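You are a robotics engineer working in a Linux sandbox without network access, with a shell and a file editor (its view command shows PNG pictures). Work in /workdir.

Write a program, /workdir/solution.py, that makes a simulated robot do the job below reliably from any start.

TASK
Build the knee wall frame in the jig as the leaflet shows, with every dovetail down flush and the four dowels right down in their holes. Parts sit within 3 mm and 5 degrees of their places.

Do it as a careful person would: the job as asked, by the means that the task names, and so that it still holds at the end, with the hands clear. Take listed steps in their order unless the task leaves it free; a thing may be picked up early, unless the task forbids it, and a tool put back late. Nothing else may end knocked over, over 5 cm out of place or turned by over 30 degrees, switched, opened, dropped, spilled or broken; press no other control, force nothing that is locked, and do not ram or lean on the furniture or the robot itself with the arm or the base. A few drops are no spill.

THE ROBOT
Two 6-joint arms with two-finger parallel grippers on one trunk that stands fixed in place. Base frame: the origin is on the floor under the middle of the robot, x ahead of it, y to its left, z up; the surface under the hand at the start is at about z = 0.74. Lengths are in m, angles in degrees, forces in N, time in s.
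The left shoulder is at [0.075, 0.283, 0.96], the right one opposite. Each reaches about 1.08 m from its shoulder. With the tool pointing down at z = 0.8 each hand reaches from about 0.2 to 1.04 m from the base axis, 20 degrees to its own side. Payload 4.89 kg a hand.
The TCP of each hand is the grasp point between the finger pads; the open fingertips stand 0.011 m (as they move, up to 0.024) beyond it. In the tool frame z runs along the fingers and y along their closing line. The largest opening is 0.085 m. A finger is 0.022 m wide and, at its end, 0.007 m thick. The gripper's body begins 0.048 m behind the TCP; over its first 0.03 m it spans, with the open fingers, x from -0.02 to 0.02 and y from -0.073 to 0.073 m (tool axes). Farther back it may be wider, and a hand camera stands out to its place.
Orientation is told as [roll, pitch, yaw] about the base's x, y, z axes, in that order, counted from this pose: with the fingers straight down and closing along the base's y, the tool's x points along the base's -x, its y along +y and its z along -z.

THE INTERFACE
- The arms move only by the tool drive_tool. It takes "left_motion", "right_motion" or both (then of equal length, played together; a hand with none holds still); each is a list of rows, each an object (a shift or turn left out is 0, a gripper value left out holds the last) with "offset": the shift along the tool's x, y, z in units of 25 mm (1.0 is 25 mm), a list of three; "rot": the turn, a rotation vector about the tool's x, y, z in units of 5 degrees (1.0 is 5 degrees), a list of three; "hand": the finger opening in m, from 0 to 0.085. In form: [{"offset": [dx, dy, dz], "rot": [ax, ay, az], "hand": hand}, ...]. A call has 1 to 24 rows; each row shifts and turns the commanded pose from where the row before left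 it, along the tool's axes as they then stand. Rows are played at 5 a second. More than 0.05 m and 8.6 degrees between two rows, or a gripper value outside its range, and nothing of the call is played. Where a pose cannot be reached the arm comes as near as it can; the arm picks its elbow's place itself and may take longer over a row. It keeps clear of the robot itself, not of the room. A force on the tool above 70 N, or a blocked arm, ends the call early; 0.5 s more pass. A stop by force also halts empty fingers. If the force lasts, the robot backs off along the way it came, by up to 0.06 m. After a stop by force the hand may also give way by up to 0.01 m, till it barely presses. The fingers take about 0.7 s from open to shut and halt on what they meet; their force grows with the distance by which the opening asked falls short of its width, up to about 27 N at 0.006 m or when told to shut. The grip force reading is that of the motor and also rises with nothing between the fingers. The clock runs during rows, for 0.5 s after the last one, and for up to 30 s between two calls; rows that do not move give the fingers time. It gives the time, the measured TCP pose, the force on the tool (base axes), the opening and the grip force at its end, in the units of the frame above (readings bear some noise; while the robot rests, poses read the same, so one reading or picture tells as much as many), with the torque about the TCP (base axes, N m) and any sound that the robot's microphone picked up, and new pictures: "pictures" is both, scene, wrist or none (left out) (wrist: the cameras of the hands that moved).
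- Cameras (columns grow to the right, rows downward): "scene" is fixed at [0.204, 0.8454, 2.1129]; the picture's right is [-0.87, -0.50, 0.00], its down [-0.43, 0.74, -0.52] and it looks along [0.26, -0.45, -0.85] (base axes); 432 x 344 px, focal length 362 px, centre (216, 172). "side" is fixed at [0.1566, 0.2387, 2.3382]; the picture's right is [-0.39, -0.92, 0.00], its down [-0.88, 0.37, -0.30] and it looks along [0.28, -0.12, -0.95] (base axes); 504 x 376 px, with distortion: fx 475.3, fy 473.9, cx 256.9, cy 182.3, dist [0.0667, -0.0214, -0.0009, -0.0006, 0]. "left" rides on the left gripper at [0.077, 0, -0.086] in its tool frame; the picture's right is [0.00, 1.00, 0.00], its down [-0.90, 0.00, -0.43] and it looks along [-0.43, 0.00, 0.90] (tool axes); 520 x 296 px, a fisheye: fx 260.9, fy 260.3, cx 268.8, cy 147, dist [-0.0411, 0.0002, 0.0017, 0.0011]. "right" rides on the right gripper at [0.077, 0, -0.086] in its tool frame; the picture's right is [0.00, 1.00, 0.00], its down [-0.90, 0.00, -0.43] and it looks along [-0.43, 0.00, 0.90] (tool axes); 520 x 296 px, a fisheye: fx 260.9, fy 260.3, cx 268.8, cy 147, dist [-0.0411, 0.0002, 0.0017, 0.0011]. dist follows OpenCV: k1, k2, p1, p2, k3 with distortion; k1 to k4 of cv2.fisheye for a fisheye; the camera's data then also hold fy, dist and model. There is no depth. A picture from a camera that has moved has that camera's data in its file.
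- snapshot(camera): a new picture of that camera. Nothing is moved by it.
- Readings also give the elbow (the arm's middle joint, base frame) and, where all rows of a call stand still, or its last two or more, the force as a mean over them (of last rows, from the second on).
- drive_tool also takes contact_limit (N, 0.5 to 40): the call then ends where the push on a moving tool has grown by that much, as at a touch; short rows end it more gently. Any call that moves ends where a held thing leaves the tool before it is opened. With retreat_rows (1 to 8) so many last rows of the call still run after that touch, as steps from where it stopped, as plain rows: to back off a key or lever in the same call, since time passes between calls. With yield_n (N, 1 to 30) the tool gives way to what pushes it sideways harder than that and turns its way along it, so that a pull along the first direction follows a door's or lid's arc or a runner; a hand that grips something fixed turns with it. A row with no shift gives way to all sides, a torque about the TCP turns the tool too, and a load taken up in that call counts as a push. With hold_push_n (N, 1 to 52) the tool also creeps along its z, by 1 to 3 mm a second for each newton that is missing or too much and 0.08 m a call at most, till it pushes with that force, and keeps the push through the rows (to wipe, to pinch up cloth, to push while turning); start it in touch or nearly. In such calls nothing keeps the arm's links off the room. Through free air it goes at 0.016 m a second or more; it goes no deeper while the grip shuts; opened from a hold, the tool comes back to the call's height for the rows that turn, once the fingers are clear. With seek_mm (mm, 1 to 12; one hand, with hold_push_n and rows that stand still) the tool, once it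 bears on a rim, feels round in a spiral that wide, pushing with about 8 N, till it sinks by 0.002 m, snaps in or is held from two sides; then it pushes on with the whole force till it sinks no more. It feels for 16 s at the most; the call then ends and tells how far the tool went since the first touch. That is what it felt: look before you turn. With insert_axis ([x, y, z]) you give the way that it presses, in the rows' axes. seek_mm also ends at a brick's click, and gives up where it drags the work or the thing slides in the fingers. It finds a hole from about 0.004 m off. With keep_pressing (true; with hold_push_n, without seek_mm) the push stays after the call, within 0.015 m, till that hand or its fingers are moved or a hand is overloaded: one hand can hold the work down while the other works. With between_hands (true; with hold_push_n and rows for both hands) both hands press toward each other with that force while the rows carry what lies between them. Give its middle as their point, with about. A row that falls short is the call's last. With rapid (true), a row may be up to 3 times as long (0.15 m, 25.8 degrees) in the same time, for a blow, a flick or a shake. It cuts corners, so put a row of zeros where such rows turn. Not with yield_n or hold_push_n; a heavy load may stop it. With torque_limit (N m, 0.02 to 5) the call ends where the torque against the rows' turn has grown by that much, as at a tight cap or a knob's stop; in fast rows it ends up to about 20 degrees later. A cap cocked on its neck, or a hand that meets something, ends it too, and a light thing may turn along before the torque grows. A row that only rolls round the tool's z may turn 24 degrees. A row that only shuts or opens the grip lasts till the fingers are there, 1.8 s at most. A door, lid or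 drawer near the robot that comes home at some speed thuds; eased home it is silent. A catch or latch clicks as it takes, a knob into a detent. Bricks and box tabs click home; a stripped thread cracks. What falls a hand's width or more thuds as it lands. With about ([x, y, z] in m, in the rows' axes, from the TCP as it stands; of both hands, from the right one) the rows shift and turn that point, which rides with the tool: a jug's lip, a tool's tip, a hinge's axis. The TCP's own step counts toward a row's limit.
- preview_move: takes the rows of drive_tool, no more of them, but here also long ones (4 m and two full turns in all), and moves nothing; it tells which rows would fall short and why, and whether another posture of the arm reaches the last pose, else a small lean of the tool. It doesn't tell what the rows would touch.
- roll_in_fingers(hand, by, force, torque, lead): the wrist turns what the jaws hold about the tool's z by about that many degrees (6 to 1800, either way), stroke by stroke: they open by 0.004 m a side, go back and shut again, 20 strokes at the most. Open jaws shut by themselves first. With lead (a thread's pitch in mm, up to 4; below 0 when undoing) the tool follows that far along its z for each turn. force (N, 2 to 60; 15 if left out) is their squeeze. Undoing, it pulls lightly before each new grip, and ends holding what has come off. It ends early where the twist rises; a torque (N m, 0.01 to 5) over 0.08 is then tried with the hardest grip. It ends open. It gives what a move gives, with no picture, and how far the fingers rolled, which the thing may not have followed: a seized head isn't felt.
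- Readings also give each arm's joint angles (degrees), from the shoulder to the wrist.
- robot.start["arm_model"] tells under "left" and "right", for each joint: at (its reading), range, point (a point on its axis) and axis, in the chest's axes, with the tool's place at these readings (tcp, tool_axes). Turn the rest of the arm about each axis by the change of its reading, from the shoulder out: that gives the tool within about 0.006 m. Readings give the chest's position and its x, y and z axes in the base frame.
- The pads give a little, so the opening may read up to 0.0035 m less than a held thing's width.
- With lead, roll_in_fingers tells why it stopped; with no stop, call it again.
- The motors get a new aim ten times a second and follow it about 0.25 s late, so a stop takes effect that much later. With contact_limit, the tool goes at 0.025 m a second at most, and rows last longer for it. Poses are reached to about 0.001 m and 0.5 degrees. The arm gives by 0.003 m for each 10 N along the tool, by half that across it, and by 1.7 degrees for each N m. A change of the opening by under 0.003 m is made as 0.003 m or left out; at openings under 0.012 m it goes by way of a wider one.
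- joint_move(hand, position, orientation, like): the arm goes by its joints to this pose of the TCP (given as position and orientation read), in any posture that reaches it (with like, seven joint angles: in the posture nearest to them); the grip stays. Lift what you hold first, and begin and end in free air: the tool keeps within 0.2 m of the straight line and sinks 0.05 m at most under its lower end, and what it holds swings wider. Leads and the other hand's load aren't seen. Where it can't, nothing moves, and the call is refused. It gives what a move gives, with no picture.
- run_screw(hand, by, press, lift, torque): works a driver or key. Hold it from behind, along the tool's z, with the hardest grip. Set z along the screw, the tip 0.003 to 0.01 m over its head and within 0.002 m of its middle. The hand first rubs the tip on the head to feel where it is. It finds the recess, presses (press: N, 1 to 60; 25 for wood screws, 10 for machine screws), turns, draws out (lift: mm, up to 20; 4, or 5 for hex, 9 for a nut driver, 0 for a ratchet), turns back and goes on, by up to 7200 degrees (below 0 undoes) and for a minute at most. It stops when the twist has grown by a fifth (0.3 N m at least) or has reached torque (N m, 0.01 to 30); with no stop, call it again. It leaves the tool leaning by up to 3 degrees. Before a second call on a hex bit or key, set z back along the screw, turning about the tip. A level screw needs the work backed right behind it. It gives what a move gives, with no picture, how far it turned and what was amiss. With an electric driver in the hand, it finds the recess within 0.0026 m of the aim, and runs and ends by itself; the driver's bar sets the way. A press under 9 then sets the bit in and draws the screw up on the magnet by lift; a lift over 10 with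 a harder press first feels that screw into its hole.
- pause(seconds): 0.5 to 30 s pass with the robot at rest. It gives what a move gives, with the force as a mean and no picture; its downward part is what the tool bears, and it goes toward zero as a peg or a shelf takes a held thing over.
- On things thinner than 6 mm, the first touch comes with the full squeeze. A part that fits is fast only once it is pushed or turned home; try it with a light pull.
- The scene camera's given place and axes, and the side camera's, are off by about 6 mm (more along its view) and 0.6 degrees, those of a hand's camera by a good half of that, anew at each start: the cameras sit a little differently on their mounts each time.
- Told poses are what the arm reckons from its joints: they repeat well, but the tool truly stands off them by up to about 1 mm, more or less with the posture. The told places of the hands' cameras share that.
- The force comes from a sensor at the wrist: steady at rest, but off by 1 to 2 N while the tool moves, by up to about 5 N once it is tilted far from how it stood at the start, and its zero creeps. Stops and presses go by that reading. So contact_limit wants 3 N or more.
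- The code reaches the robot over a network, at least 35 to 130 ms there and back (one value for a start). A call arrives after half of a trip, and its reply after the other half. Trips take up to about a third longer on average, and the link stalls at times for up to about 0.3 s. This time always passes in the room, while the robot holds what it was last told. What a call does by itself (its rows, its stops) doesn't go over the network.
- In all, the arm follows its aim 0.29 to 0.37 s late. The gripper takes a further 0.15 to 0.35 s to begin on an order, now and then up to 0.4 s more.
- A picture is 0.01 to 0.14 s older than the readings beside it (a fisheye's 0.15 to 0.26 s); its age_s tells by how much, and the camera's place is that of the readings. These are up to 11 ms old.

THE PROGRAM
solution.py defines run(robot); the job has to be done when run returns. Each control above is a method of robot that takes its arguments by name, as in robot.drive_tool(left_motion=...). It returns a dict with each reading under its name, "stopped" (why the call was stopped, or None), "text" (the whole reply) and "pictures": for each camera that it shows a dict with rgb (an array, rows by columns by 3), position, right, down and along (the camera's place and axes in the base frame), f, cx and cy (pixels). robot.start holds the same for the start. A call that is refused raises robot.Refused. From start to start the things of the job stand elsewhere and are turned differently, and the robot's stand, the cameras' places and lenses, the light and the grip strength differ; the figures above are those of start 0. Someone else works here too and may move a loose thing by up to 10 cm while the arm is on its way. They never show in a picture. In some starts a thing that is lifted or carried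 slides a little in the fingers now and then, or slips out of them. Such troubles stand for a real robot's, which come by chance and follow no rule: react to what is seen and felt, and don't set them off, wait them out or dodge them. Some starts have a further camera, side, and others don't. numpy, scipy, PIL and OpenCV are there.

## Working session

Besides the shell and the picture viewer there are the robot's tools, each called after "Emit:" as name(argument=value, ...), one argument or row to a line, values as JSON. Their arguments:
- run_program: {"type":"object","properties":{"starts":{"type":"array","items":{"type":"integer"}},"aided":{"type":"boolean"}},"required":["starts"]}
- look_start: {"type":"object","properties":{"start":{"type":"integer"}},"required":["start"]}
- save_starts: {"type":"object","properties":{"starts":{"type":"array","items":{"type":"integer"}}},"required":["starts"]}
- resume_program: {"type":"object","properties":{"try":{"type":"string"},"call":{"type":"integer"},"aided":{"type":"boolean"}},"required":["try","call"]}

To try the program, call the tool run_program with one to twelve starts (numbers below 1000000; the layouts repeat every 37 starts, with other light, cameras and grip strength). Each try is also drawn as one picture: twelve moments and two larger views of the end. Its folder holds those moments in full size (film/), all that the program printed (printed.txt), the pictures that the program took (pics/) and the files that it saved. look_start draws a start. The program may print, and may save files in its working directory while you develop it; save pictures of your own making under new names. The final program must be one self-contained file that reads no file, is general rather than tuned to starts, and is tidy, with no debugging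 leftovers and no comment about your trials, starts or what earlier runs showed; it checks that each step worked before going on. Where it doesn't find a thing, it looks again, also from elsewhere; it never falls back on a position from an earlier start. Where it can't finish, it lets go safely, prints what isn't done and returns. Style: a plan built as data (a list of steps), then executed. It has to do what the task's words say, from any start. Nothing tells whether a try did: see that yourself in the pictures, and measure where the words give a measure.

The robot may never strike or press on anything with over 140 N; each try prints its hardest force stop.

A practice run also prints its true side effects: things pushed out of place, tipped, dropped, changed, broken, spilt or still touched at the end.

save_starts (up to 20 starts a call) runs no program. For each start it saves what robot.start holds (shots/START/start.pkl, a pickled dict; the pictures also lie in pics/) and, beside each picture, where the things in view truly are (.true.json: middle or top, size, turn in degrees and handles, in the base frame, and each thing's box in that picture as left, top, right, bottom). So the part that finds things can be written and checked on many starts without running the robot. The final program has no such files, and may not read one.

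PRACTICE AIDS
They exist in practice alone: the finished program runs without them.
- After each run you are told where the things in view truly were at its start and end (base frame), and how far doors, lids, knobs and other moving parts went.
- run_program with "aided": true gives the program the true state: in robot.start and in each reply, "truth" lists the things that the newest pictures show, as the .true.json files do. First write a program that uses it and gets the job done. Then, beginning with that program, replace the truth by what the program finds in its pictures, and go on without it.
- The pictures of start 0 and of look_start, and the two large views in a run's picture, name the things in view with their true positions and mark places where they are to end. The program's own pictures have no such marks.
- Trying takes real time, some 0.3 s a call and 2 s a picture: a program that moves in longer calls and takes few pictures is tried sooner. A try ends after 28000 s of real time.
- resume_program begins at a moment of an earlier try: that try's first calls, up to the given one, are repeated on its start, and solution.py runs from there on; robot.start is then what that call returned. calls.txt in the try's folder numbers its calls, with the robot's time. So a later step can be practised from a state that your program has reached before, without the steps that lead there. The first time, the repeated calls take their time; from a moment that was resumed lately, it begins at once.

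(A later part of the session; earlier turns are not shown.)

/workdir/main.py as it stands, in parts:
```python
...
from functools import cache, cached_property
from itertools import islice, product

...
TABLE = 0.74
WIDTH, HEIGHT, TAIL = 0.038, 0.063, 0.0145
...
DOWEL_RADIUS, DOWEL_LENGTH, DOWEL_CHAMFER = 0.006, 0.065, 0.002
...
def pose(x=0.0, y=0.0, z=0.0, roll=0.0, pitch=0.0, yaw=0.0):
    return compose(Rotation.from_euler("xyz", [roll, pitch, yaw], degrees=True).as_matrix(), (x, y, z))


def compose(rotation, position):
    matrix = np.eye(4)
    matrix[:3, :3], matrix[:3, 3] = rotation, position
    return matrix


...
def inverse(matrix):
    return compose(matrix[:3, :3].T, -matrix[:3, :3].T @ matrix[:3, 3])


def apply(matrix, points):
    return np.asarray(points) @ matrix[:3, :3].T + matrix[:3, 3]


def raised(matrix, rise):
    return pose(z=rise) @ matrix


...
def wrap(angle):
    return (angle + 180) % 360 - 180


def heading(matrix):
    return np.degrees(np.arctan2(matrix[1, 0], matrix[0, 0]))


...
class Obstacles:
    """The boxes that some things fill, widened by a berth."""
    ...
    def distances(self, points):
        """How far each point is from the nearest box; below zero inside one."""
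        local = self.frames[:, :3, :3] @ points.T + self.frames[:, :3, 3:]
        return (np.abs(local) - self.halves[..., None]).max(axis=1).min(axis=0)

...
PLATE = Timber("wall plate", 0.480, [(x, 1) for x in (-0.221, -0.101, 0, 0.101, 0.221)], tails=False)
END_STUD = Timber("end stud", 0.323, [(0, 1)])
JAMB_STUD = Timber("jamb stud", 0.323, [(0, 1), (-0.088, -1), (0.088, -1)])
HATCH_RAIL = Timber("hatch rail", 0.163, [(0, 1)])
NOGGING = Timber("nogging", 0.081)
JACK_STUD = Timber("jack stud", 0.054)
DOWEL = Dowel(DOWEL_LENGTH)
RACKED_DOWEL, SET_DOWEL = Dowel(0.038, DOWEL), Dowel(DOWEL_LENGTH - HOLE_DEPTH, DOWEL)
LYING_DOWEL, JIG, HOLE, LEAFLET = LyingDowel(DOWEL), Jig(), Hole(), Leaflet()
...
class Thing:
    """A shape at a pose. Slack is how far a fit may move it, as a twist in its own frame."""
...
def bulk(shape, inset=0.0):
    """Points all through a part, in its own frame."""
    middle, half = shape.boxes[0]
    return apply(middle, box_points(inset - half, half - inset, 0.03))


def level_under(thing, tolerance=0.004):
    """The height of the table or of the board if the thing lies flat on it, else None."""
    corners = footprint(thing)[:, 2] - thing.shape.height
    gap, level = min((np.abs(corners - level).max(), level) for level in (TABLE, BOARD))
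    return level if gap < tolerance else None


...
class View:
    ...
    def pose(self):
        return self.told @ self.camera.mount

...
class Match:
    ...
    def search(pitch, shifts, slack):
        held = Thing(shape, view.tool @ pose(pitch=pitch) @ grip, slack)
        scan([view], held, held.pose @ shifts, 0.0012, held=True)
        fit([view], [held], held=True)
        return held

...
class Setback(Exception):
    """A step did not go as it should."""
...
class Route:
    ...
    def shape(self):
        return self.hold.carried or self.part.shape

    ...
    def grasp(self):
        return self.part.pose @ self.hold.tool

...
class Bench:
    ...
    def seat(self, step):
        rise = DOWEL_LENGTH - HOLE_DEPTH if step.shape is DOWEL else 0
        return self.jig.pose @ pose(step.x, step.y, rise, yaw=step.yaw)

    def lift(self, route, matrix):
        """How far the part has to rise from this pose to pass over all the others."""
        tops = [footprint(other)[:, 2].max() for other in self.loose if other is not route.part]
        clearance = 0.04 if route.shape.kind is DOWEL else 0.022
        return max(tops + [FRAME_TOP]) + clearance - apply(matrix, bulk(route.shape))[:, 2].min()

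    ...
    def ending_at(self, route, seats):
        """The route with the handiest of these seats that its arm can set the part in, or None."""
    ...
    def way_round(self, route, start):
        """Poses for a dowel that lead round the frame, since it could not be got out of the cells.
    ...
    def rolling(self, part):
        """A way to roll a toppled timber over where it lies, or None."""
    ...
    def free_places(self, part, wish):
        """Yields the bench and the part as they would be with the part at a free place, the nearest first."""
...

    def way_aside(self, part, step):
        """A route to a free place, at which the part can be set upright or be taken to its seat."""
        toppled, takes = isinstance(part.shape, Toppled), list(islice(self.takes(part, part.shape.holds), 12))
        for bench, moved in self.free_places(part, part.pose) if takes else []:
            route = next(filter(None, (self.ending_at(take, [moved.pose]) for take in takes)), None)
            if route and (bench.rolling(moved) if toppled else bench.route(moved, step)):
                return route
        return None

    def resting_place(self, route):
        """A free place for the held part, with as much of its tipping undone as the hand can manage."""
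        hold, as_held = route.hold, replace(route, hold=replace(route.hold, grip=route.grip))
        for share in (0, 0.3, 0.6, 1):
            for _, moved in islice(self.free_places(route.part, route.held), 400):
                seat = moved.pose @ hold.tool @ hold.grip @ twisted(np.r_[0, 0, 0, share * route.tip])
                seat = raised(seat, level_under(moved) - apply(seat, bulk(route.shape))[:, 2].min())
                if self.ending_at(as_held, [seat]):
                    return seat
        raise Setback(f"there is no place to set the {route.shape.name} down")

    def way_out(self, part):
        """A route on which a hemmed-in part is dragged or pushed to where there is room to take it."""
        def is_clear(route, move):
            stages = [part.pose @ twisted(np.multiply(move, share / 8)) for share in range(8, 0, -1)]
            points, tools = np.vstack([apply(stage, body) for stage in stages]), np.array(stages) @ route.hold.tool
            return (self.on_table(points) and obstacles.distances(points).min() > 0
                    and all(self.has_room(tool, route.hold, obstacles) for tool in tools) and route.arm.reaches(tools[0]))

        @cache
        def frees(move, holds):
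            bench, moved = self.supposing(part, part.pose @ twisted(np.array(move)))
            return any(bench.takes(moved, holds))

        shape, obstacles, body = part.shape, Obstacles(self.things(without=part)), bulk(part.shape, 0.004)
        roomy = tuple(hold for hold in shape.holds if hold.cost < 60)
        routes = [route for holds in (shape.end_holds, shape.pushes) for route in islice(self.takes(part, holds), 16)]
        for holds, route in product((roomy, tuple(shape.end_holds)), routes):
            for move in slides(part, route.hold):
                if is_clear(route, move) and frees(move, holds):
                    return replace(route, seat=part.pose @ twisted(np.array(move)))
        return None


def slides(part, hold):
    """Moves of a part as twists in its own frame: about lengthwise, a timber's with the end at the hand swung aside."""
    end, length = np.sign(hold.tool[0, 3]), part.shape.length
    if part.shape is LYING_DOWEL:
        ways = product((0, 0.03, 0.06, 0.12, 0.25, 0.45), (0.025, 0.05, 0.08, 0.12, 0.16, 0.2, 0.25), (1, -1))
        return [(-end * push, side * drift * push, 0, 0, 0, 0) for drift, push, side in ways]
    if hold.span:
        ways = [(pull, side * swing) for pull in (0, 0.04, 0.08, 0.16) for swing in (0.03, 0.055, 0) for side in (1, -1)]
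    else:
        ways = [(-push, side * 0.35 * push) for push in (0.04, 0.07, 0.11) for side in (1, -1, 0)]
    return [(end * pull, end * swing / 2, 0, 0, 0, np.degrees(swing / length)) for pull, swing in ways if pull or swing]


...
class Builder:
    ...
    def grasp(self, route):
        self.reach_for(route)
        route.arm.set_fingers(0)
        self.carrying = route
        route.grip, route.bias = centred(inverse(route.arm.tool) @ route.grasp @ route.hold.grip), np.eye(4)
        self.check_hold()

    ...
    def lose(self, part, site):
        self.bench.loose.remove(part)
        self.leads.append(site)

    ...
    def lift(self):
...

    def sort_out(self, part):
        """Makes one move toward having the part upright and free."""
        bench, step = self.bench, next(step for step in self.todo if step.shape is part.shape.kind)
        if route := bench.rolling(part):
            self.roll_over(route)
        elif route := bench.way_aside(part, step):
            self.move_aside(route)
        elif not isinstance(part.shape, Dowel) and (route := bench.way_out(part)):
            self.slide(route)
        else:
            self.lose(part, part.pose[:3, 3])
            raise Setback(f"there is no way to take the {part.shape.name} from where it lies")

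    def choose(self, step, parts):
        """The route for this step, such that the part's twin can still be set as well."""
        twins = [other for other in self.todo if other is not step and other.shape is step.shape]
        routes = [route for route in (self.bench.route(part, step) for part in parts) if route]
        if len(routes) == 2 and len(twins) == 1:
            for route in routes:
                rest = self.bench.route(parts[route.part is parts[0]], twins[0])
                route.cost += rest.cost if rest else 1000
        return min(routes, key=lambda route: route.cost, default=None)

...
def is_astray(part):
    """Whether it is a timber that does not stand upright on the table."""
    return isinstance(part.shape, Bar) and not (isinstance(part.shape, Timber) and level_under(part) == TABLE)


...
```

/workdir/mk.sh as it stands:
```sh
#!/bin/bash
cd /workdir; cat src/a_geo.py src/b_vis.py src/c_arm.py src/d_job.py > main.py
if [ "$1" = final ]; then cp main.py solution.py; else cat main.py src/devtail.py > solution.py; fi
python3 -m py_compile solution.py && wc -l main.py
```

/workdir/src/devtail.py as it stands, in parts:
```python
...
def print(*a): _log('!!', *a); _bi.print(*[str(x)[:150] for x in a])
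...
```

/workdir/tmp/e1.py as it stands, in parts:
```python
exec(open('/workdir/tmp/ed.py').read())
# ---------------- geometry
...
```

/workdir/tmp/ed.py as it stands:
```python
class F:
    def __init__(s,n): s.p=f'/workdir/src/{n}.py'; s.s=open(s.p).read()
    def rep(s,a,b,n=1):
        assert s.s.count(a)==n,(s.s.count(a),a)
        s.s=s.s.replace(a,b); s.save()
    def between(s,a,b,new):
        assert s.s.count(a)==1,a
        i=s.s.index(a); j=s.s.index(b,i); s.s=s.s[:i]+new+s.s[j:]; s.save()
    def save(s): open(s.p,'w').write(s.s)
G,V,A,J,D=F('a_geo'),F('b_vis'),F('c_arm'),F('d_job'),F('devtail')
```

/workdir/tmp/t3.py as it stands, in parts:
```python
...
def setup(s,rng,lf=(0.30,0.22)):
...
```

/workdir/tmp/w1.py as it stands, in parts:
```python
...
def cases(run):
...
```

View /workdir/tmp/m.png

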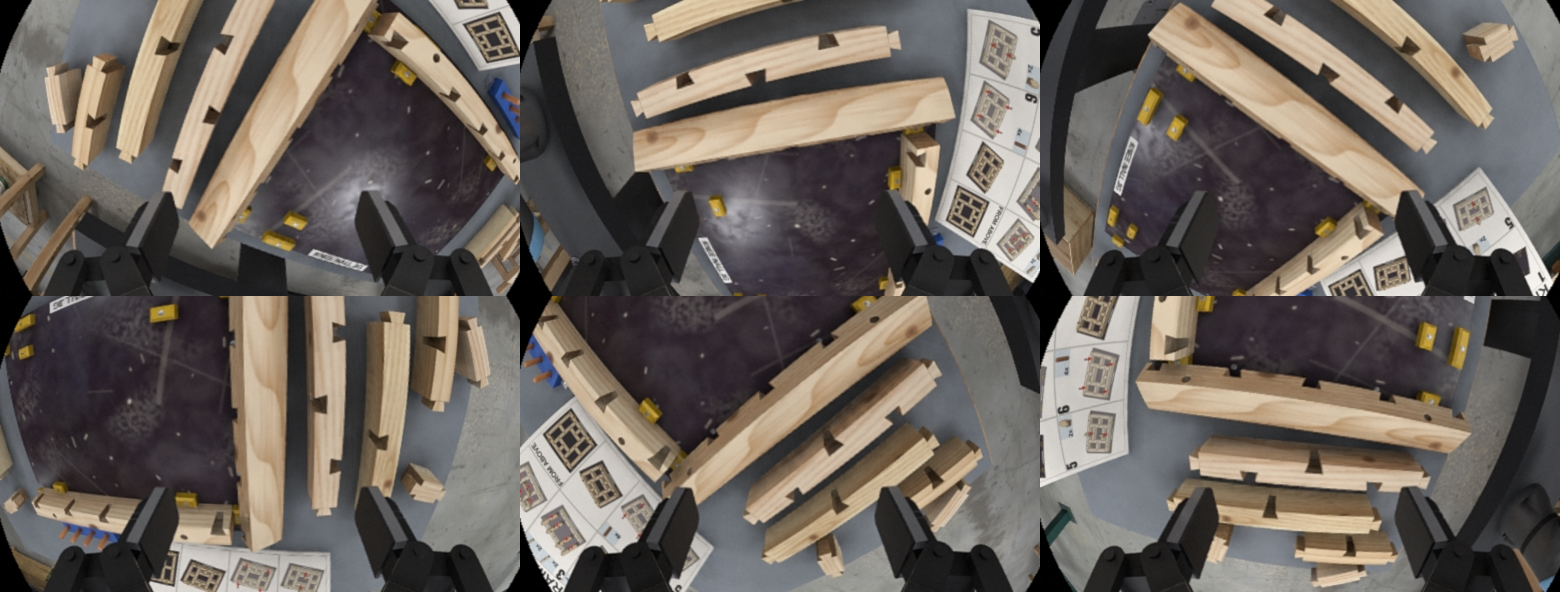

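```bash
cd /workdir; sed -n 1,25p tmp/t3.py; python3 -c "import mujoco" ; python3 -c "import pybullet"
```

```text
import sys,pickle,time
sys.path.insert(0,'/workdir/tmp')
exec(open('/workdir/main.py').read())
from lay import truth
class R: pass
NM={s.name.split()[-1] if s is NOGGING else s.name:s for s in (PLATE, END_STUD, JAMB_STUD, HATCH_RAIL, NOGGING, JACK_STUD)}
def setup(s,rng,lf=(0.30,0.22)):
    r=R(); r.start=pickle.load(open(f'/workdir/shots/{s}/start.pkl','rb')); b=Builder(r,build_plan()); T=truth(s); B=b.bench
    d=min([t['centre'] for t in T if 'dowel' in t['name']],key=lambda c:c[1]); B.jig=Thing(JIG,pose(d[0]-0.27,d[1]+0.198,FRAME_TOP))
    B.leaflet=Thing(LEAFLET, B.jig.pose@pose(*lf,TABLE-FRAME_TOP))
    B.loose+=[Thing(RACKED_DOWEL,pose(d[0],d[1]+0.045*k,0.81)) for k in range(4)]
    for t in T:
        if 'dowel' in t['name']: pass
        else: B.loose.append(Thing([v for k,v in NM.items() if k in t['name']][0],pose(*t['centre'][:2],0.803,yaw=t['yaw']+180*rng.integers(2))))
    covered = np.vstack([apply(B.jig.pose, JIG.points)] + [footprint(part) for part in B.loose])
    B.bounds = covered[:, :2].min(axis=0), covered[:, :2].max(axis=0)
    return b,B
if __name__=='__main__':
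  rng=np.random.default_rng(int(sys.argv[1]))
  for s in range(int(sys.argv[2]),37,int(sys.argv[3])):
    b,B=setup(s,rng,(0.26,0.20) if len(sys.argv)>4 else (0.30,0.22)); out=[]; t0=time.time()
    while b.todo:
        st=b.todo[0]
        ro=b.choose(st,[p for p in B.loose if p.shape.kind is st.shape])
        if ro:Traceback (most recent call last):
  File "<string>", line 1, in <module>
    import pybullet
ModuleNotFoundError: No module named 'pybullet'
```

```bash
cd /workdir; python3 -c "import mujoco; print(mujoco.__version__)"; python3 - <<'E'
import re,glob
out=[]
for f in sorted(glob.glob('/workdir/runs/01[0-9]_*/log.txt')):
    L=open(f).read().split('\n'); t0=None
    for k,l in enumerate(L):
        if l.startswith('   route'): name=l.split()[1]; seq=[]
        m=re.match(r'#\d+ [lr] t(\d+) n(\d+)',l)
        if m and 'name' in dir():
            g=float(re.search(r' g([-\d.]+)',l).group(1))
            if 'left the tool' in l:
                out.append(f"{name[:5]}:{'+'.join(seq[-3:])}|{re.search(r'row (\d+)',l).group(1)}/{m.group(2)}")
            seq.append(m.group(2))
print('  '.join(out))
E
```

```text
3.10.0
wall:11+2+5|5/5  jack:2+5+5|13/20  noggi:2+5+5|14/16  dowel:2+5+5|5/19  wall:11+2+5|5/5  end:2+5+5|22/24  jack:2+5+5|12/21  dowel:11+2+5|4/5  dowel:10+2+5|3/5  wall:5+5+14|4/4  noggi:11+2+5|5/5  noggi:5+7+3|15/24  end:2+5+5|9/10  jamb:11+2+5|5/5  dowel:2+5+6|5/9  dowel:6+13+3|4/4  wall:5+5+13|4/4  wall:5+13+4|2/2  jamb:2+2+2|8/9  jamb:2+5+5|7/11  hatch:2+5+5|8/19  dowel:2+5+6|5/5  jack:11+2+5|3/5  dowel:5+5+5|5/16  hatch:11+2+5|5/5  jack:10+2+5|5/5  wall:2+5+5|3/13  hatch:2+5+5|11/21  wall:10+2+5|5/5  noggi:2+5+5|11/14  jack:2+5+5|12/19  jack:2+5+5|15/21  dowel:5+5+5|4/16  jamb:2+5+5|5/11  noggi:2+5+5|10/16  hatch:2+5+5|7/22  hatch:11+2+5|5/5
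```

```bash
cd /workdir; cat > tmp/drops.py <<'E'
# own drop model: resting poses of dropped parts -> tmp/drops_SEED.pkl
__name__='x'; exec(open('/workdir/tmp/t3.py').read())
import mujoco
def q(m): x,y,z,w=Rotation.from_matrix(m[:3,:3]).as_quat(); return f'{w} {x} {y} {z}'
def v(a): return ' '.join(map(str,a))
def gb(m,half): return f'<geom type="box" pos="{v(m[:3,3])}" quat="{q(m)}" size="{v(half)}"/>'
def geoms(sh,M=np.eye(4)):
    if sh.kind is DOWEL:
        m=M@pose(z=-0.0325); return f'<geom type="cylinder" pos="{v(m[:3,3])}" quat="{q(m)}" size="0.006 0.0325" condim="6" friction="0.6 0.002 0.00008"/>'
    s=gb(M@pose(z=-HEIGHT/2),(sh.body/2-0.0002,WIDTH/2,HEIGHT/2))
    if sh.tails: s+=''.join(gb(M@pose(k*(sh.body/2+TAIL/2),0,-0.019),(TAIL/2,0.011,0.019)) for k in (1,-1))
    return s
def drop(B,part,sh,M,vel,spin):
    J=B.jig.pose; x=f'<mujoco><option timestep="0.001" cone="elliptic"/><default><geom density="480" friction="0.6" solref="0.005 0.6"/></default><worldbody>'
    x+=gb(pose(J[0,3]-0.265+0.6,0,TABLE-0.05),(0.6,1.1,0.05))+'<geom type="plane" size="3 3 1"/>'
    for t in (B.jig,B.leaflet): x+=''.join(gb(t.pose@m,h) for m,h in t.shape.boxes)
    for t in B.placed: x+=geoms(t.shape,t.pose)
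    others=[t for t in B.loose if t is not part]; free=[t for t in others if t.shape.kind is not DOWEL]
    for t in others:
        if t not in free: x+=geoms(t.shape,t.pose)
    for s_,m in [(sh,M)]+[(t.shape,t.pose) for t in free]: x+=f'<body pos="{v(m[:3,3])}" quat="{q(m)}"><freejoint/>{geoms(s_)}</body>'
    m=mujoco.MjModel.from_xml_string(x+'</worldbody></mujoco>'); d=mujoco.MjData(m); d.qvel[:3]=vel; d.qvel[3:6]=spin
    mujoco.mj_step(m,d,4000 if sh is DOWEL else 1500)
    out=[compose(Rotation.from_quat(np.roll(p[3:],-1)).as_matrix(),p[:3]) for p in d.qpos.reshape(-1,7)]
    return out[0],dict(zip(free,out[1:]))
seed=int(sys.argv[1]); rng=np.random.default_rng(seed); cases=[]
for s in range(seed%2,37,2):
    b,B=setup(s,rng,(rng.uniform(0.29,0.31),0.22)); k=0
    while b.todo:
        st=b.todo[0]; ro=b.choose(st,[p for p in B.loose if p.shape.kind is st.shape])
        start=ro.grasp@ro.hold.grip; a=raised(start,B.lift(ro,start)); e=raised(ro.seat,B.lift(ro,ro.seat))
        way=[a]+(B.way_round(ro,start[:3,3]) if st.shape is DOWEL else [])+[e]
        for _ in range(int(sys.argv[2])):
            u=rng.random(); spin=rng.normal(size=3)*(0.3,1.5,0.2)
            if u<0.28: M=raised(start,rng.uniform(0.5,1)*(a[2,3]-start[2,3])); vel=(0,0,0.03)
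            elif u>0.93: M=raised(ro.seat,rng.uniform(0.05,e[2,3]-ro.seat[2,3])); vel=(0,0,0)
            else:
                L=np.array([np.linalg.norm((p-r)[:3,3])+1e-6 for p,r in zip(way,way[1:])]); i=rng.choice(len(L),p=L/L.sum()); f=rng.random()
                turn=wrap(heading(way[i+1])-heading(way[i])); T=max(L[i]/0.15,abs(turn)/37.5,0.2)
                M=pose(*(way[i][:3,3]*(1-f)+way[i+1][:3,3]*f),yaw=heading(way[i])+f*turn); vel=(way[i+1]-way[i])[:3,3]/T; spin[2]+=np.radians(turn)/T
            R_,rest=drop(B,ro.part,st.shape,M,vel,spin)
            cases.append(dict(s=s,k=k,u=u,leaflet=B.leaflet.pose,at=M,loose=[(st.shape.name,R_)]+[(t.shape.name,rest.get(t,t.pose)) for t in B.loose if t is not ro.part]))
        B.loose.remove(ro.part); B.placed.append(Thing(st.shape,B.seat(st))); b.todo.pop(0); k+=1
pickle.dump(cases,open(f'/workdir/tmp/drops_{seed}.pkl','wb')); print(len(cases))
E
python3 - <<'E'
exec(open('/workdir/tmp/ed.py').read())
G.rep("from itertools import islice, product","from itertools import combinations, islice, product")
J.between("    def way_aside(self, part, step):","    def resting_place",'''    def way_aside(self, part, step, hemmed=None):
        """A route to a free place, at which the part can be set upright or be taken to its seat."""
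        toppled, takes = isinstance(part.shape, Toppled), list(islice(self.takes(part, part.shape.holds), 12))
        for bench, moved in self.free_places(part, part.pose) if takes else []:
            if hemmed and gap_between(moved, hemmed) < 0.08:
                continue
            route = next(filter(None, (self.ending_at(take, [moved.pose]) for take in takes)), None)
            if route and (bench.rolling(moved) if toppled else bench.route(moved, step)):
                return route
        return None

    def in_the_way(self, part):
        """The fewest loose timbers that have to go for the part to be taken."""
        bench = copy(self)
        neighbours = [other for other in self.loose if other is not part and other.shape.kind is not DOWEL]
        neighbours = [other for other in neighbours if gap_between(part, other) < 0.08]
        for count in range(3):
            for group in combinations(neighbours, count):
                bench.loose = [other for other in self.loose if other not in group]
                if any(bench.takes(part, part.shape.holds)):
                    return group
        return ()

''')
J.rep("""        for holds, route in product((roomy, tuple(shape.end_holds)), routes):
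            for move in slides(part, route.hold):
""","""        pushes = [route for route in routes if not route.hold.span]
        for holds, route in [*product([roomy], routes), *product([tuple(shape.end_holds)], pushes)]:
            for move in slides(part, route.hold):
""")
J.rep('''def slides(part, hold):''','''def gap_between(part, other):
    return Obstacles([other]).distances(apply(part.pose, bulk(part.shape))).min()


def slides(part, hold):''')
J.between("    def sort_out(self, part):","    def choose(",'''    def step_for(self, part):
        return next(step for step in self.todo if step.shape is part.shape.kind)

    def remedy(self, part):
        """An action and its route for one move toward having the part upright and free, or None."""
        bench = self.bench
        if route := bench.rolling(part):
            return self.roll_over, route
        if route := bench.way_aside(part, self.step_for(part)):
            return self.move_aside, route
        for neighbour in bench.in_the_way(part):
            if route := bench.way_aside(neighbour, self.step_for(neighbour), hemmed=part):
                return self.move_aside, route
        if not isinstance(part.shape, Dowel) and (route := bench.way_out(part)):
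            return self.slide, route
        return None

    def sort_out(self, part):
        remedy = self.remedy(part)
        if not remedy:
            self.lose(part, part.pose[:3, 3])
            raise Setback(f"there is no way to take the {part.shape.name} from where it lies")
        action, route = remedy
        action(route)

''')
E
./mk.sh; time (python3 tmp/drops.py 0 2 & python3 tmp/drops.py 1 2; wait)
```

```text
1981 main.py
576
608
real	2m13.885s
user	4m17.643s
sys	0m0.411s
```

```bash
cd /workdir; cat > tmp/cover.py <<'E'
# planner coverage over modelled drops: FILE [all|timber|dowel|i,j,k] 
__name__='x'; exec(open('/workdir/tmp/t3.py').read())
SH={s.name:s for s in (PLATE, END_STUD, JAMB_STUD, HATCH_RAIL, NOGGING, JACK_STUD, DOWEL)}
def _p(m): return ' '.join(f'{x:.0f}' for x in np.r_[m[:3,3]*1e3,Rotation.from_matrix(m[:3,:3]).as_euler('xyz',degrees=True)])
def flat(t):
    lv=level_under(t,0.002)
    return t if lv is None else Thing(t.shape,pose(*t.pose[:2,3],lv+t.shape.height,yaw=heading(t.pose)))
def guise(sh,m):
    if sh is DOWEL:
        if abs(m[2,2])>0.9:
            if m[2,2]<0: m=m@pose(z=-0.065,roll=180)
            return Thing(RACKED_DOWEL if abs(m[2,3]-0.81)<1e-4 else DOWEL,pose(*m[:3,3]) if m[2,2]>0.999 else m)
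        x,y,z=m[:3,2]*np.sign(m[2,2]+1e-9)
        return flat(Thing(LYING_DOWEL,pose(*apply(m,(0,0,-0.0325)),pitch=-np.degrees(np.arcsin(z)),yaw=np.degrees(np.arctan2(y,x)))@pose(z=DOWEL_RADIUS)))
    up=m[2,:3]; k=np.abs(up).argmax()
    if k==0 and sh.body<0.1: return Thing(sh.solid,m)
    if abs(up[2])>=abs(up[1]): return flat(Thing(sh,m) if up[2]>0 else Thing(sh.guises[2],m@pose(z=-HEIGHT,roll=180)))
    if up[1]<0: m=m@pose(yaw=180)
    return flat(Thing(sh.on_side,m@pose(0,WIDTH/2,-HEIGHT/2,yaw=0)@compose(np.array([[-1,0,0],[0,0,1],[0,1,0]]).T,(0,0,0))))
def to_timber(t,rng):
    sh=t.shape.kind
    if t.shape is sh.on_side: m=t.pose@inverse(pose(0,WIDTH/2,-HEIGHT/2)@compose(np.array([[-1,0,0],[0,0,1],[0,1,0]]).T,(0,0,0)))
    elif isinstance(t.shape,Toppled): m=t.pose@inverse(pose(z=-HEIGHT,roll=180))
    else: m=t.pose
    return m
def tag(t): return t.shape.name[:5]+('/side' if isinstance(t.shape,Toppled) and t.shape.width>0.05 else '/down' if isinstance(t.shape,Toppled) else '/end' if isinstance(t.shape,Solid) else '/lying' if t.shape is LYING_DOWEL else '')
def load(c):
    b,B=setup(c['s'],np.random.default_rng(0)); B.leaflet.pose=c['leaflet']; orig=[t.pose[:3,3] for t in B.loose]
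    B.placed=[Thing(st.shape,B.seat(st)) for st in b.todo[:c['k']]]; del b.todo[:c['k']]
    B.loose=[guise(SH[n],m) for n,m in c['loose']]
    return b,B,[t for i,t in enumerate(B.loose) if i==0 or is_astray(t) or min(np.linalg.norm(t.pose[:3,3]-o) for o in orig)>0.004]
def play(c):
    b,B,hot=load(c); out=[]; first=tag(hot[0])+' '+_p(inverse(B.jig.pose)@hot[0].pose)
    if any(t.pose[2,3]<0.7 for t in hot): return first,['FLOOR'],None
    while any(t in B.loose for t in hot):
        st=b.todo[0]; done=None
        if not any(t.shape.kind is st.shape or is_astray(t) for t in hot if t in B.loose): done=[t for t in B.loose if t.shape.kind is st.shape][0]
        for _ in range(0 if done else 10):
            parts=[t for t in B.loose if t.shape.kind is st.shape]
            stray=max(filter(is_astray,B.loose),key=lambda t:t.pose[2,3],default=None)
            if not(stray and stray.shape is not st.shape) and (r:=b.choose(st,[stray] if stray else parts)): done=r.part; break
            part=stray or parts[0]; rem=b.remedy(part)
            if not rem: return first,out+['FAIL '+tag(part)+' '+_p(inverse(B.jig.pose)@part.pose)],(b,B,part)
            act,r=rem; name=act.__name__[:5]; t=r.part
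            if name=='roll_':
                edge=t.pose@pose(0,-t.shape.width/2,-t.shape.height); n=guise(t.shape.kind,edge@pose(roll=90)@inverse(edge)@to_timber(t,None))
            else: n=flat(Thing(r.shape.kind if isinstance(r.shape,Solid) else r.shape,r.seat))
            t.shape,t.pose=n.shape,n.pose; out.append(name+('*' if t is not part else '')); hot.append(t)
        if not done: return first,out+['FAIL loop'],None
        B.loose.remove(done); B.placed.append(Thing(st.shape,B.seat(st))); b.todo.pop(0)
    return first,out,None
if sys.argv[1]!='none':
  C=pickle.load(open(f'/workdir/tmp/drops_{sys.argv[1]}.pkl','rb')); sel=sys.argv[2]
  idx=[int(x) for x in sel.split(',')] if sel[0].isdigit() else [i for i,c in enumerate(C) if sel=='all' or (c['k']>=12)==(sel=='dowel')]
  for i in idx[::int(sys.argv[3]) if len(sys.argv)>3 else 1]:
    t0=time.time(); first,out,_=play(C[i]); print(i,f"s{C[i]['s']} k{C[i]['k']}",first,'|',*out,f'| {time.time()-t0:.0f}s',flush=True)
E
(timeout 570 python3 tmp/cover.py 0 all 2 > tmp/c0.txt 2>&1 & timeout 570 python3 tmp/cover.py 1 all 2 > tmp/c1.txt 2>&1; wait); wc -l tmp/c[01].txt; cat tmp/c[01].txt | grep -cE "FAIL|FLOOR";  cat tmp/c[01].txt | grep -E "FAIL|FLOOR|Error" | head -50
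```

```text
  64 tmp/c0.txt
  76 tmp/c1.txt
 140 total
11
22 s0 k11 jack /end -263 -447 -34 -10 90 -156 | FAIL jack /end -263 -447 -34 -10 90 -156 | 0s
24 s0 k12 dowel/lying -467 -81 -803 0 0 -15 | FLOOR | 0s
58 s2 k13 dowel/lying 111 -139 -51 0 0 4 | FAIL dowel/lying 111 -139 -51 0 0 4 | 6s
62 s2 k15 dowel/lying 322 -104 -51 0 -23 -174 | FAIL dowel/lying 322 -104 -51 0 -23 -174 | 102s
88 s4 k12 dowel/lying -78 -174 -51 0 0 -0 | FAIL dowel/lying -78 -174 -51 0 0 -0 | 19s
92 s4 k14 dowel/lying 280 107 -63 0 0 88 | FAIL dowel/lying 280 107 -63 0 0 88 | 6s
98 s6 k1 wall /side -6 301 -26 43 -0 2 | slide slide slide slide slide slide slide slide slide slide FAIL loop | 364s
28 s1 k14 dowel/lying 83 186 -51 0 0 177 | FAIL dowel/lying 83 186 -51 0 0 177 | 6s
38 s3 k3 end s/side 108 229 -25 0 0 61 | slide slide slide slide slide slide slide slide slide slide FAIL loop | 421s
90 s5 k13 dowel/lying 77 -154 -51 0 0 175 | FAIL dowel/lying 77 -154 -51 0 0 175 | 15s
150 s9 k11 jack /side -111 -158 -14 2 38 1 | FAIL jack /side -111 -158 -14 2 38 1 | 0s
```

```bash
cd /workdir; cat > tmp/cv2.py <<'E'
import sys; A=sys.argv[1:]; sys.argv[1:]=['none']; exec(open('/workdir/tmp/cover.py').read())
def draw(B,hot=(),extra=()):
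    im=np.full((330,520,3),235,np.uint8); J=B.jig.pose[:2,3]
    def px(p): p=np.atleast_2d(p)[:,:2]-J; return np.c_[260-p[:,1]*360,200-p[:,0]*360].astype(np.int32)
    def hull(t,c,f=-1):
        for m,h in sorted(t.shape.boxes,key=lambda b:b[0][2,3]+b[1][2])[:99 if t.shape is not LEAFLET else 1]:
            p=apply(t.pose@m,np.array(list(product((1,-1),repeat=3)))*h); H=cv2.convexHull(px(p)); cv2.fillConvexPoly(im,H,c); cv2.polylines(im,[H],True,(0,0,0))
    hull(B.leaflet,(255,255,255)); hull(B.jig,(150,150,170))
    for t in B.placed+B.loose: hull(t,(255,60,60) if t in hot else (220,190,130))
    for t in extra: hull(t,(60,200,60))
    cv2.rectangle(im,*map(tuple,px(np.array(B.bounds))),(0,0,255)); return im
if __name__=='x' and A[0]!='none':
  ims=[]
  for a in A:
    f,i=a.split(':'); c=pickle.load(open(f'/workdir/tmp/drops_{f}.pkl','rb'))[int(i)]; b,B,hot=load(c); part=hot[0]; t0=time.time()
    takes=list(islice(B.takes(part,part.shape.holds),12)); grp=B.in_the_way(part); fp=list(islice(B.free_places(part,part.pose),3000))
    print(a,[tag(t) for t in hot],'takes',len(takes),'group',[tag(t) for t in grp],'free',len(fp),'rollable',sum(bool(x.rolling(m)) for x,m in fp[:60]),[len(list(islice(B.free_places(g,g.pose),300))) for g in grp],round(time.time()-t0))
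    im=draw(B,hot); cv2.putText(im,a,(5,15),0,0.5,(0,0,0)); ims.append(im)
  while len(ims)%3: ims.append(ims[0]*0)
  cv2.imwrite('/workdir/tmp/m.png',np.vstack([np.hstack(ims[i:i+3]) for i in range(0,len(ims),3)])[...,::-1])
E
python3 tmp/cv2.py 0:98 1:38 1:150
```

```text
Traceback (most recent call last):
  File "/workdir/tmp/cv2.py", line 16, in <module>
    takes=list(islice(B.takes(part,part.shape.holds),12)); grp=B.in_the_way(part); fp=list(islice(B.free_places(part,part.pose),3000))
  File "<string>", line 1299, in takes
  File "<string>", line 1137, in reaches
  File "<string>", line 1137, in <genexpr>
  File "<string>", line 1116, in joints_for
AttributeError: module 'x' has no attribute 'Rodrigues'
```

View /workdir/tmp/m.png

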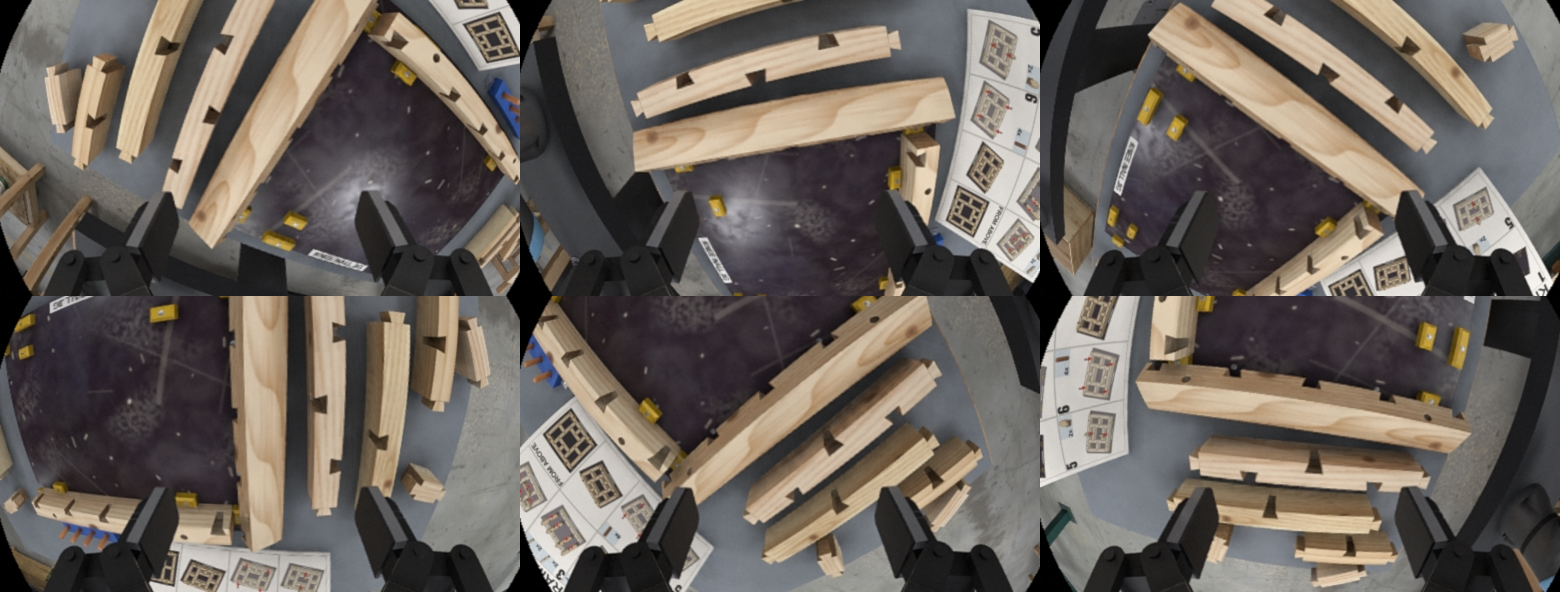

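```bash
cd /workdir; ls tmp; mv tmp/cv2.py tmp/cw.py 2>/dev/null; rm -f tmp/__pycache__/cv2*; cat tmp/cw.py; cat tmp/cover.py
```

```text
C.pkl
a.png
b.png
base.py
c0.txt
c1.txt
cal10.pkl
cal14.pkl
cal16.pkl
cal17.pkl
cal24.pkl
cal29.pkl
cal3.pkl
cal33.pkl
cal34.pkl
cal36.pkl
cal4.pkl
cal6.pkl
cam.py
col.py
cover.py
cv2.py
d1.py
drops.py
drops_0.pkl
drops_1.pkl
dv.py
e1.py
e2.py
e3.py
e4.py
e5.py
e6.py
e7.py
ed.py
ev.sh
exp_head.py
fm.py
geo.py
h1.py
h2.py
h3.py
hs.py
lay.png
lay.py
m.png
m1.png
m2.png
m_scene.png
m_side.png
map10.png
map14.png
map16.png
map17.png
map24.png
map29.png
map3.png
map33.png
map34.png
map36.png
map4.png
map6.png
mkresume.py
mont.py
mvs.py
o0.txt
o1.txt
o2.txt
o3.txt
ok.py
reach.py
res20.py
rp.py
s0_left.png
s0_right.png
s0_scene.png
s0_side.png
s1.py
s2.py
s3.py
solid.py
sv.py
sv2.py
sv3.py
sv4.py
sv5.py
t1.py
t2.py
t3.py
t4.py
t5.py
t6.py
u1.py
u10.py
u11.py
u12.py
u2.py
u3.py
u4.py
u5.py
u6.py
u7.py
u8.py
u9.py
v1.py
v2.py
v3.py
v4.py
v5.py
v6.py
w1.py
w2.py
w3.py
x1.py
x2.py
y1.py
y10.py
y2.py
y3.py
y4.py
y5.py
y6.py
y7.py
y8.py
y8b.py
y9.py
import sys; A=sys.argv[1:]; sys.argv[1:]=['none']; exec(open('/workdir/tmp/cover.py').read())
def draw(B,hot=(),extra=()):
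    im=np.full((330,520,3),235,np.uint8); J=B.jig.pose[:2,3]
    def px(p): p=np.atleast_2d(p)[:,:2]-J; return np.c_[260-p[:,1]*360,200-p[:,0]*360].astype(np.int32)
    def hull(t,c,f=-1):
        for m,h in sorted(t.shape.boxes,key=lambda b:b[0][2,3]+b[1][2])[:99 if t.shape is not LEAFLET else 1]:
            p=apply(t.pose@m,np.array(list(product((1,-1),repeat=3)))*h); H=cv2.convexHull(px(p)); cv2.fillConvexPoly(im,H,c); cv2.polylines(im,[H],True,(0,0,0))
    hull(B.leaflet,(255,255,255)); hull(B.jig,(150,150,170))
    for t in B.placed+B.loose: hull(t,(255,60,60) if t in hot else (220,190,130))
    for t in extra: hull(t,(60,200,60))
    cv2.rectangle(im,*map(tuple,px(np.array(B.bounds))),(0,0,255)); return im
if __name__=='x' and A[0]!='none':
  ims=[]
  for a in A:
    f,i=a.split(':'); c=pickle.load(open(f'/workdir/tmp/drops_{f}.pkl','rb'))[int(i)]; b,B,hot=load(c); part=hot[0]; t0=time.time()
    takes=list(islice(B.takes(part,part.shape.holds),12)); grp=B.in_the_way(part); fp=list(islice(B.free_places(part,part.pose),3000))
    print(a,[tag(t) for t in hot],'takes',len(takes),'group',[tag(t) for t in grp],'free',len(fp),'rollable',sum(bool(x.rolling(m)) for x,m in fp[:60]),[len(list(islice(B.free_places(g,g.pose),300))) for g in grp],round(time.time()-t0))
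    im=draw(B,hot); cv2.putText(im,a,(5,15),0,0.5,(0,0,0)); ims.append(im)
  while len(ims)%3: ims.append(ims[0]*0)
  cv2.imwrite('/workdir/tmp/m.png',np.vstack([np.hstack(ims[i:i+3]) for i in range(0,len(ims),3)])[...,::-1])
# planner coverage over modelled drops: FILE [all|timber|dowel|i,j,k] 
__name__='x'; exec(open('/workdir/tmp/t3.py').read())
SH={s.name:s for s in (PLATE, END_STUD, JAMB_STUD, HATCH_RAIL, NOGGING, JACK_STUD, DOWEL)}
def _p(m): return ' '.join(f'{x:.0f}' for x in np.r_[m[:3,3]*1e3,Rotation.from_matrix(m[:3,:3]).as_euler('xyz',degrees=True)])
def flat(t):
    lv=level_under(t,0.002)
    return t if lv is None else Thing(t.shape,pose(*t.pose[:2,3],lv+t.shape.height,yaw=heading(t.pose)))
def guise(sh,m):
    if sh is DOWEL:
        if abs(m[2,2])>0.9:
            if m[2,2]<0: m=m@pose(z=-0.065,roll=180)
            return Thing(RACKED_DOWEL if abs(m[2,3]-0.81)<1e-4 else DOWEL,pose(*m[:3,3]) if m[2,2]>0.999 else m)
        x,y,z=m[:3,2]*np.sign(m[2,2]+1e-9)
        return flat(Thing(LYING_DOWEL,pose(*apply(m,(0,0,-0.0325)),pitch=-np.degrees(np.arcsin(z)),yaw=np.degrees(np.arctan2(y,x)))@pose(z=DOWEL_RADIUS)))
    up=m[2,:3]; k=np.abs(up).argmax()
    if k==0 and sh.body<0.1: return Thing(sh.solid,m)
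    if abs(up[2])>=abs(up[1]): return flat(Thing(sh,m) if up[2]>0 else Thing(sh.guises[2],m@pose(z=-HEIGHT,roll=180)))
    if up[1]<0: m=m@pose(yaw=180)
    return flat(Thing(sh.on_side,m@pose(0,WIDTH/2,-HEIGHT/2,yaw=0)@compose(np.array([[-1,0,0],[0,0,1],[0,1,0]]).T,(0,0,0))))
def to_timber(t,rng):
    sh=t.shape.kind
    if t.shape is sh.on_side: m=t.pose@inverse(pose(0,WIDTH/2,-HEIGHT/2)@compose(np.array([[-1,0,0],[0,0,1],[0,1,0]]).T,(0,0,0)))
    elif isinstance(t.shape,Toppled): m=t.pose@inverse(pose(z=-HEIGHT,roll=180))
    else: m=t.pose
    return m
def tag(t): return t.shape.name[:5]+('/side' if isinstance(t.shape,Toppled) and t.shape.width>0.05 else '/down' if isinstance(t.shape,Toppled) else '/end' if isinstance(t.shape,Solid) else '/lying' if t.shape is LYING_DOWEL else '')
def load(c):
    b,B=setup(c['s'],np.random.default_rng(0)); B.leaflet.pose=c['leaflet']; orig=[t.pose[:3,3] for t in B.loose]
    B.placed=[Thing(st.shape,B.seat(st)) for st in b.todo[:c['k']]]; del b.todo[:c['k']]
    B.loose=[guise(SH[n],m) for n,m in c['loose']]
    return b,B,[t for i,t in enumerate(B.loose) if i==0 or is_astray(t) or min(np.linalg.norm(t.pose[:3,3]-o) for o in orig)>0.004]
def play(c):
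    b,B,hot=load(c); out=[]; first=tag(hot[0])+' '+_p(inverse(B.jig.pose)@hot[0].pose)
    if any(t.pose[2,3]<0.7 for t in hot): return first,['FLOOR'],None
    while any(t in B.loose for t in hot):
        st=b.todo[0]; done=None
        if not any(t.shape.kind is st.shape or is_astray(t) for t in hot if t in B.loose): done=[t for t in B.loose if t.shape.kind is st.shape][0]
        for _ in range(0 if done else 10):
            parts=[t for t in B.loose if t.shape.kind is st.shape]
            stray=max(filter(is_astray,B.loose),key=lambda t:t.pose[2,3],default=None)
            if not(stray and stray.shape is not st.shape) and (r:=b.choose(st,[stray] if stray else parts)): done=r.part; break
            part=stray or parts[0]; rem=b.remedy(part)
            if not rem: return first,out+['FAIL '+tag(part)+' '+_p(inverse(B.jig.pose)@part.pose)],(b,B,part)
            act,r=rem; name=act.__name__[:5]; t=r.part
            if name=='roll_':
                edge=t.pose@pose(0,-t.shape.width/2,-t.shape.height); n=guise(t.shape.kind,edge@pose(roll=90)@inverse(edge)@to_timber(t,None))
            else: n=flat(Thing(r.shape.kind if isinstance(r.shape,Solid) else r.shape,r.seat))
            t.shape,t.pose=n.shape,n.pose; out.append(name+('*' if t is not part else '')); hot.append(t)
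        if not done: return first,out+['FAIL loop'],None
        B.loose.remove(done); B.placed.append(Thing(st.shape,B.seat(st))); b.todo.pop(0)
    return first,out,None
if sys.argv[1]!='none':
  C=pickle.load(open(f'/workdir/tmp/drops_{sys.argv[1]}.pkl','rb')); sel=sys.argv[2]
  idx=[int(x) for x in sel.split(',')] if sel[0].isdigit() else [i for i,c in enumerate(C) if sel=='all' or (c['k']>=12)==(sel=='dowel')]
  for i in idx[::int(sys.argv[3]) if len(sys.argv)>3 else 1]:
    t0=time.time(); first,out,_=play(C[i]); print(i,f"s{C[i]['s']} k{C[i]['k']}",first,'|',*out,f'| {time.time()-t0:.0f}s',flush=True)
```

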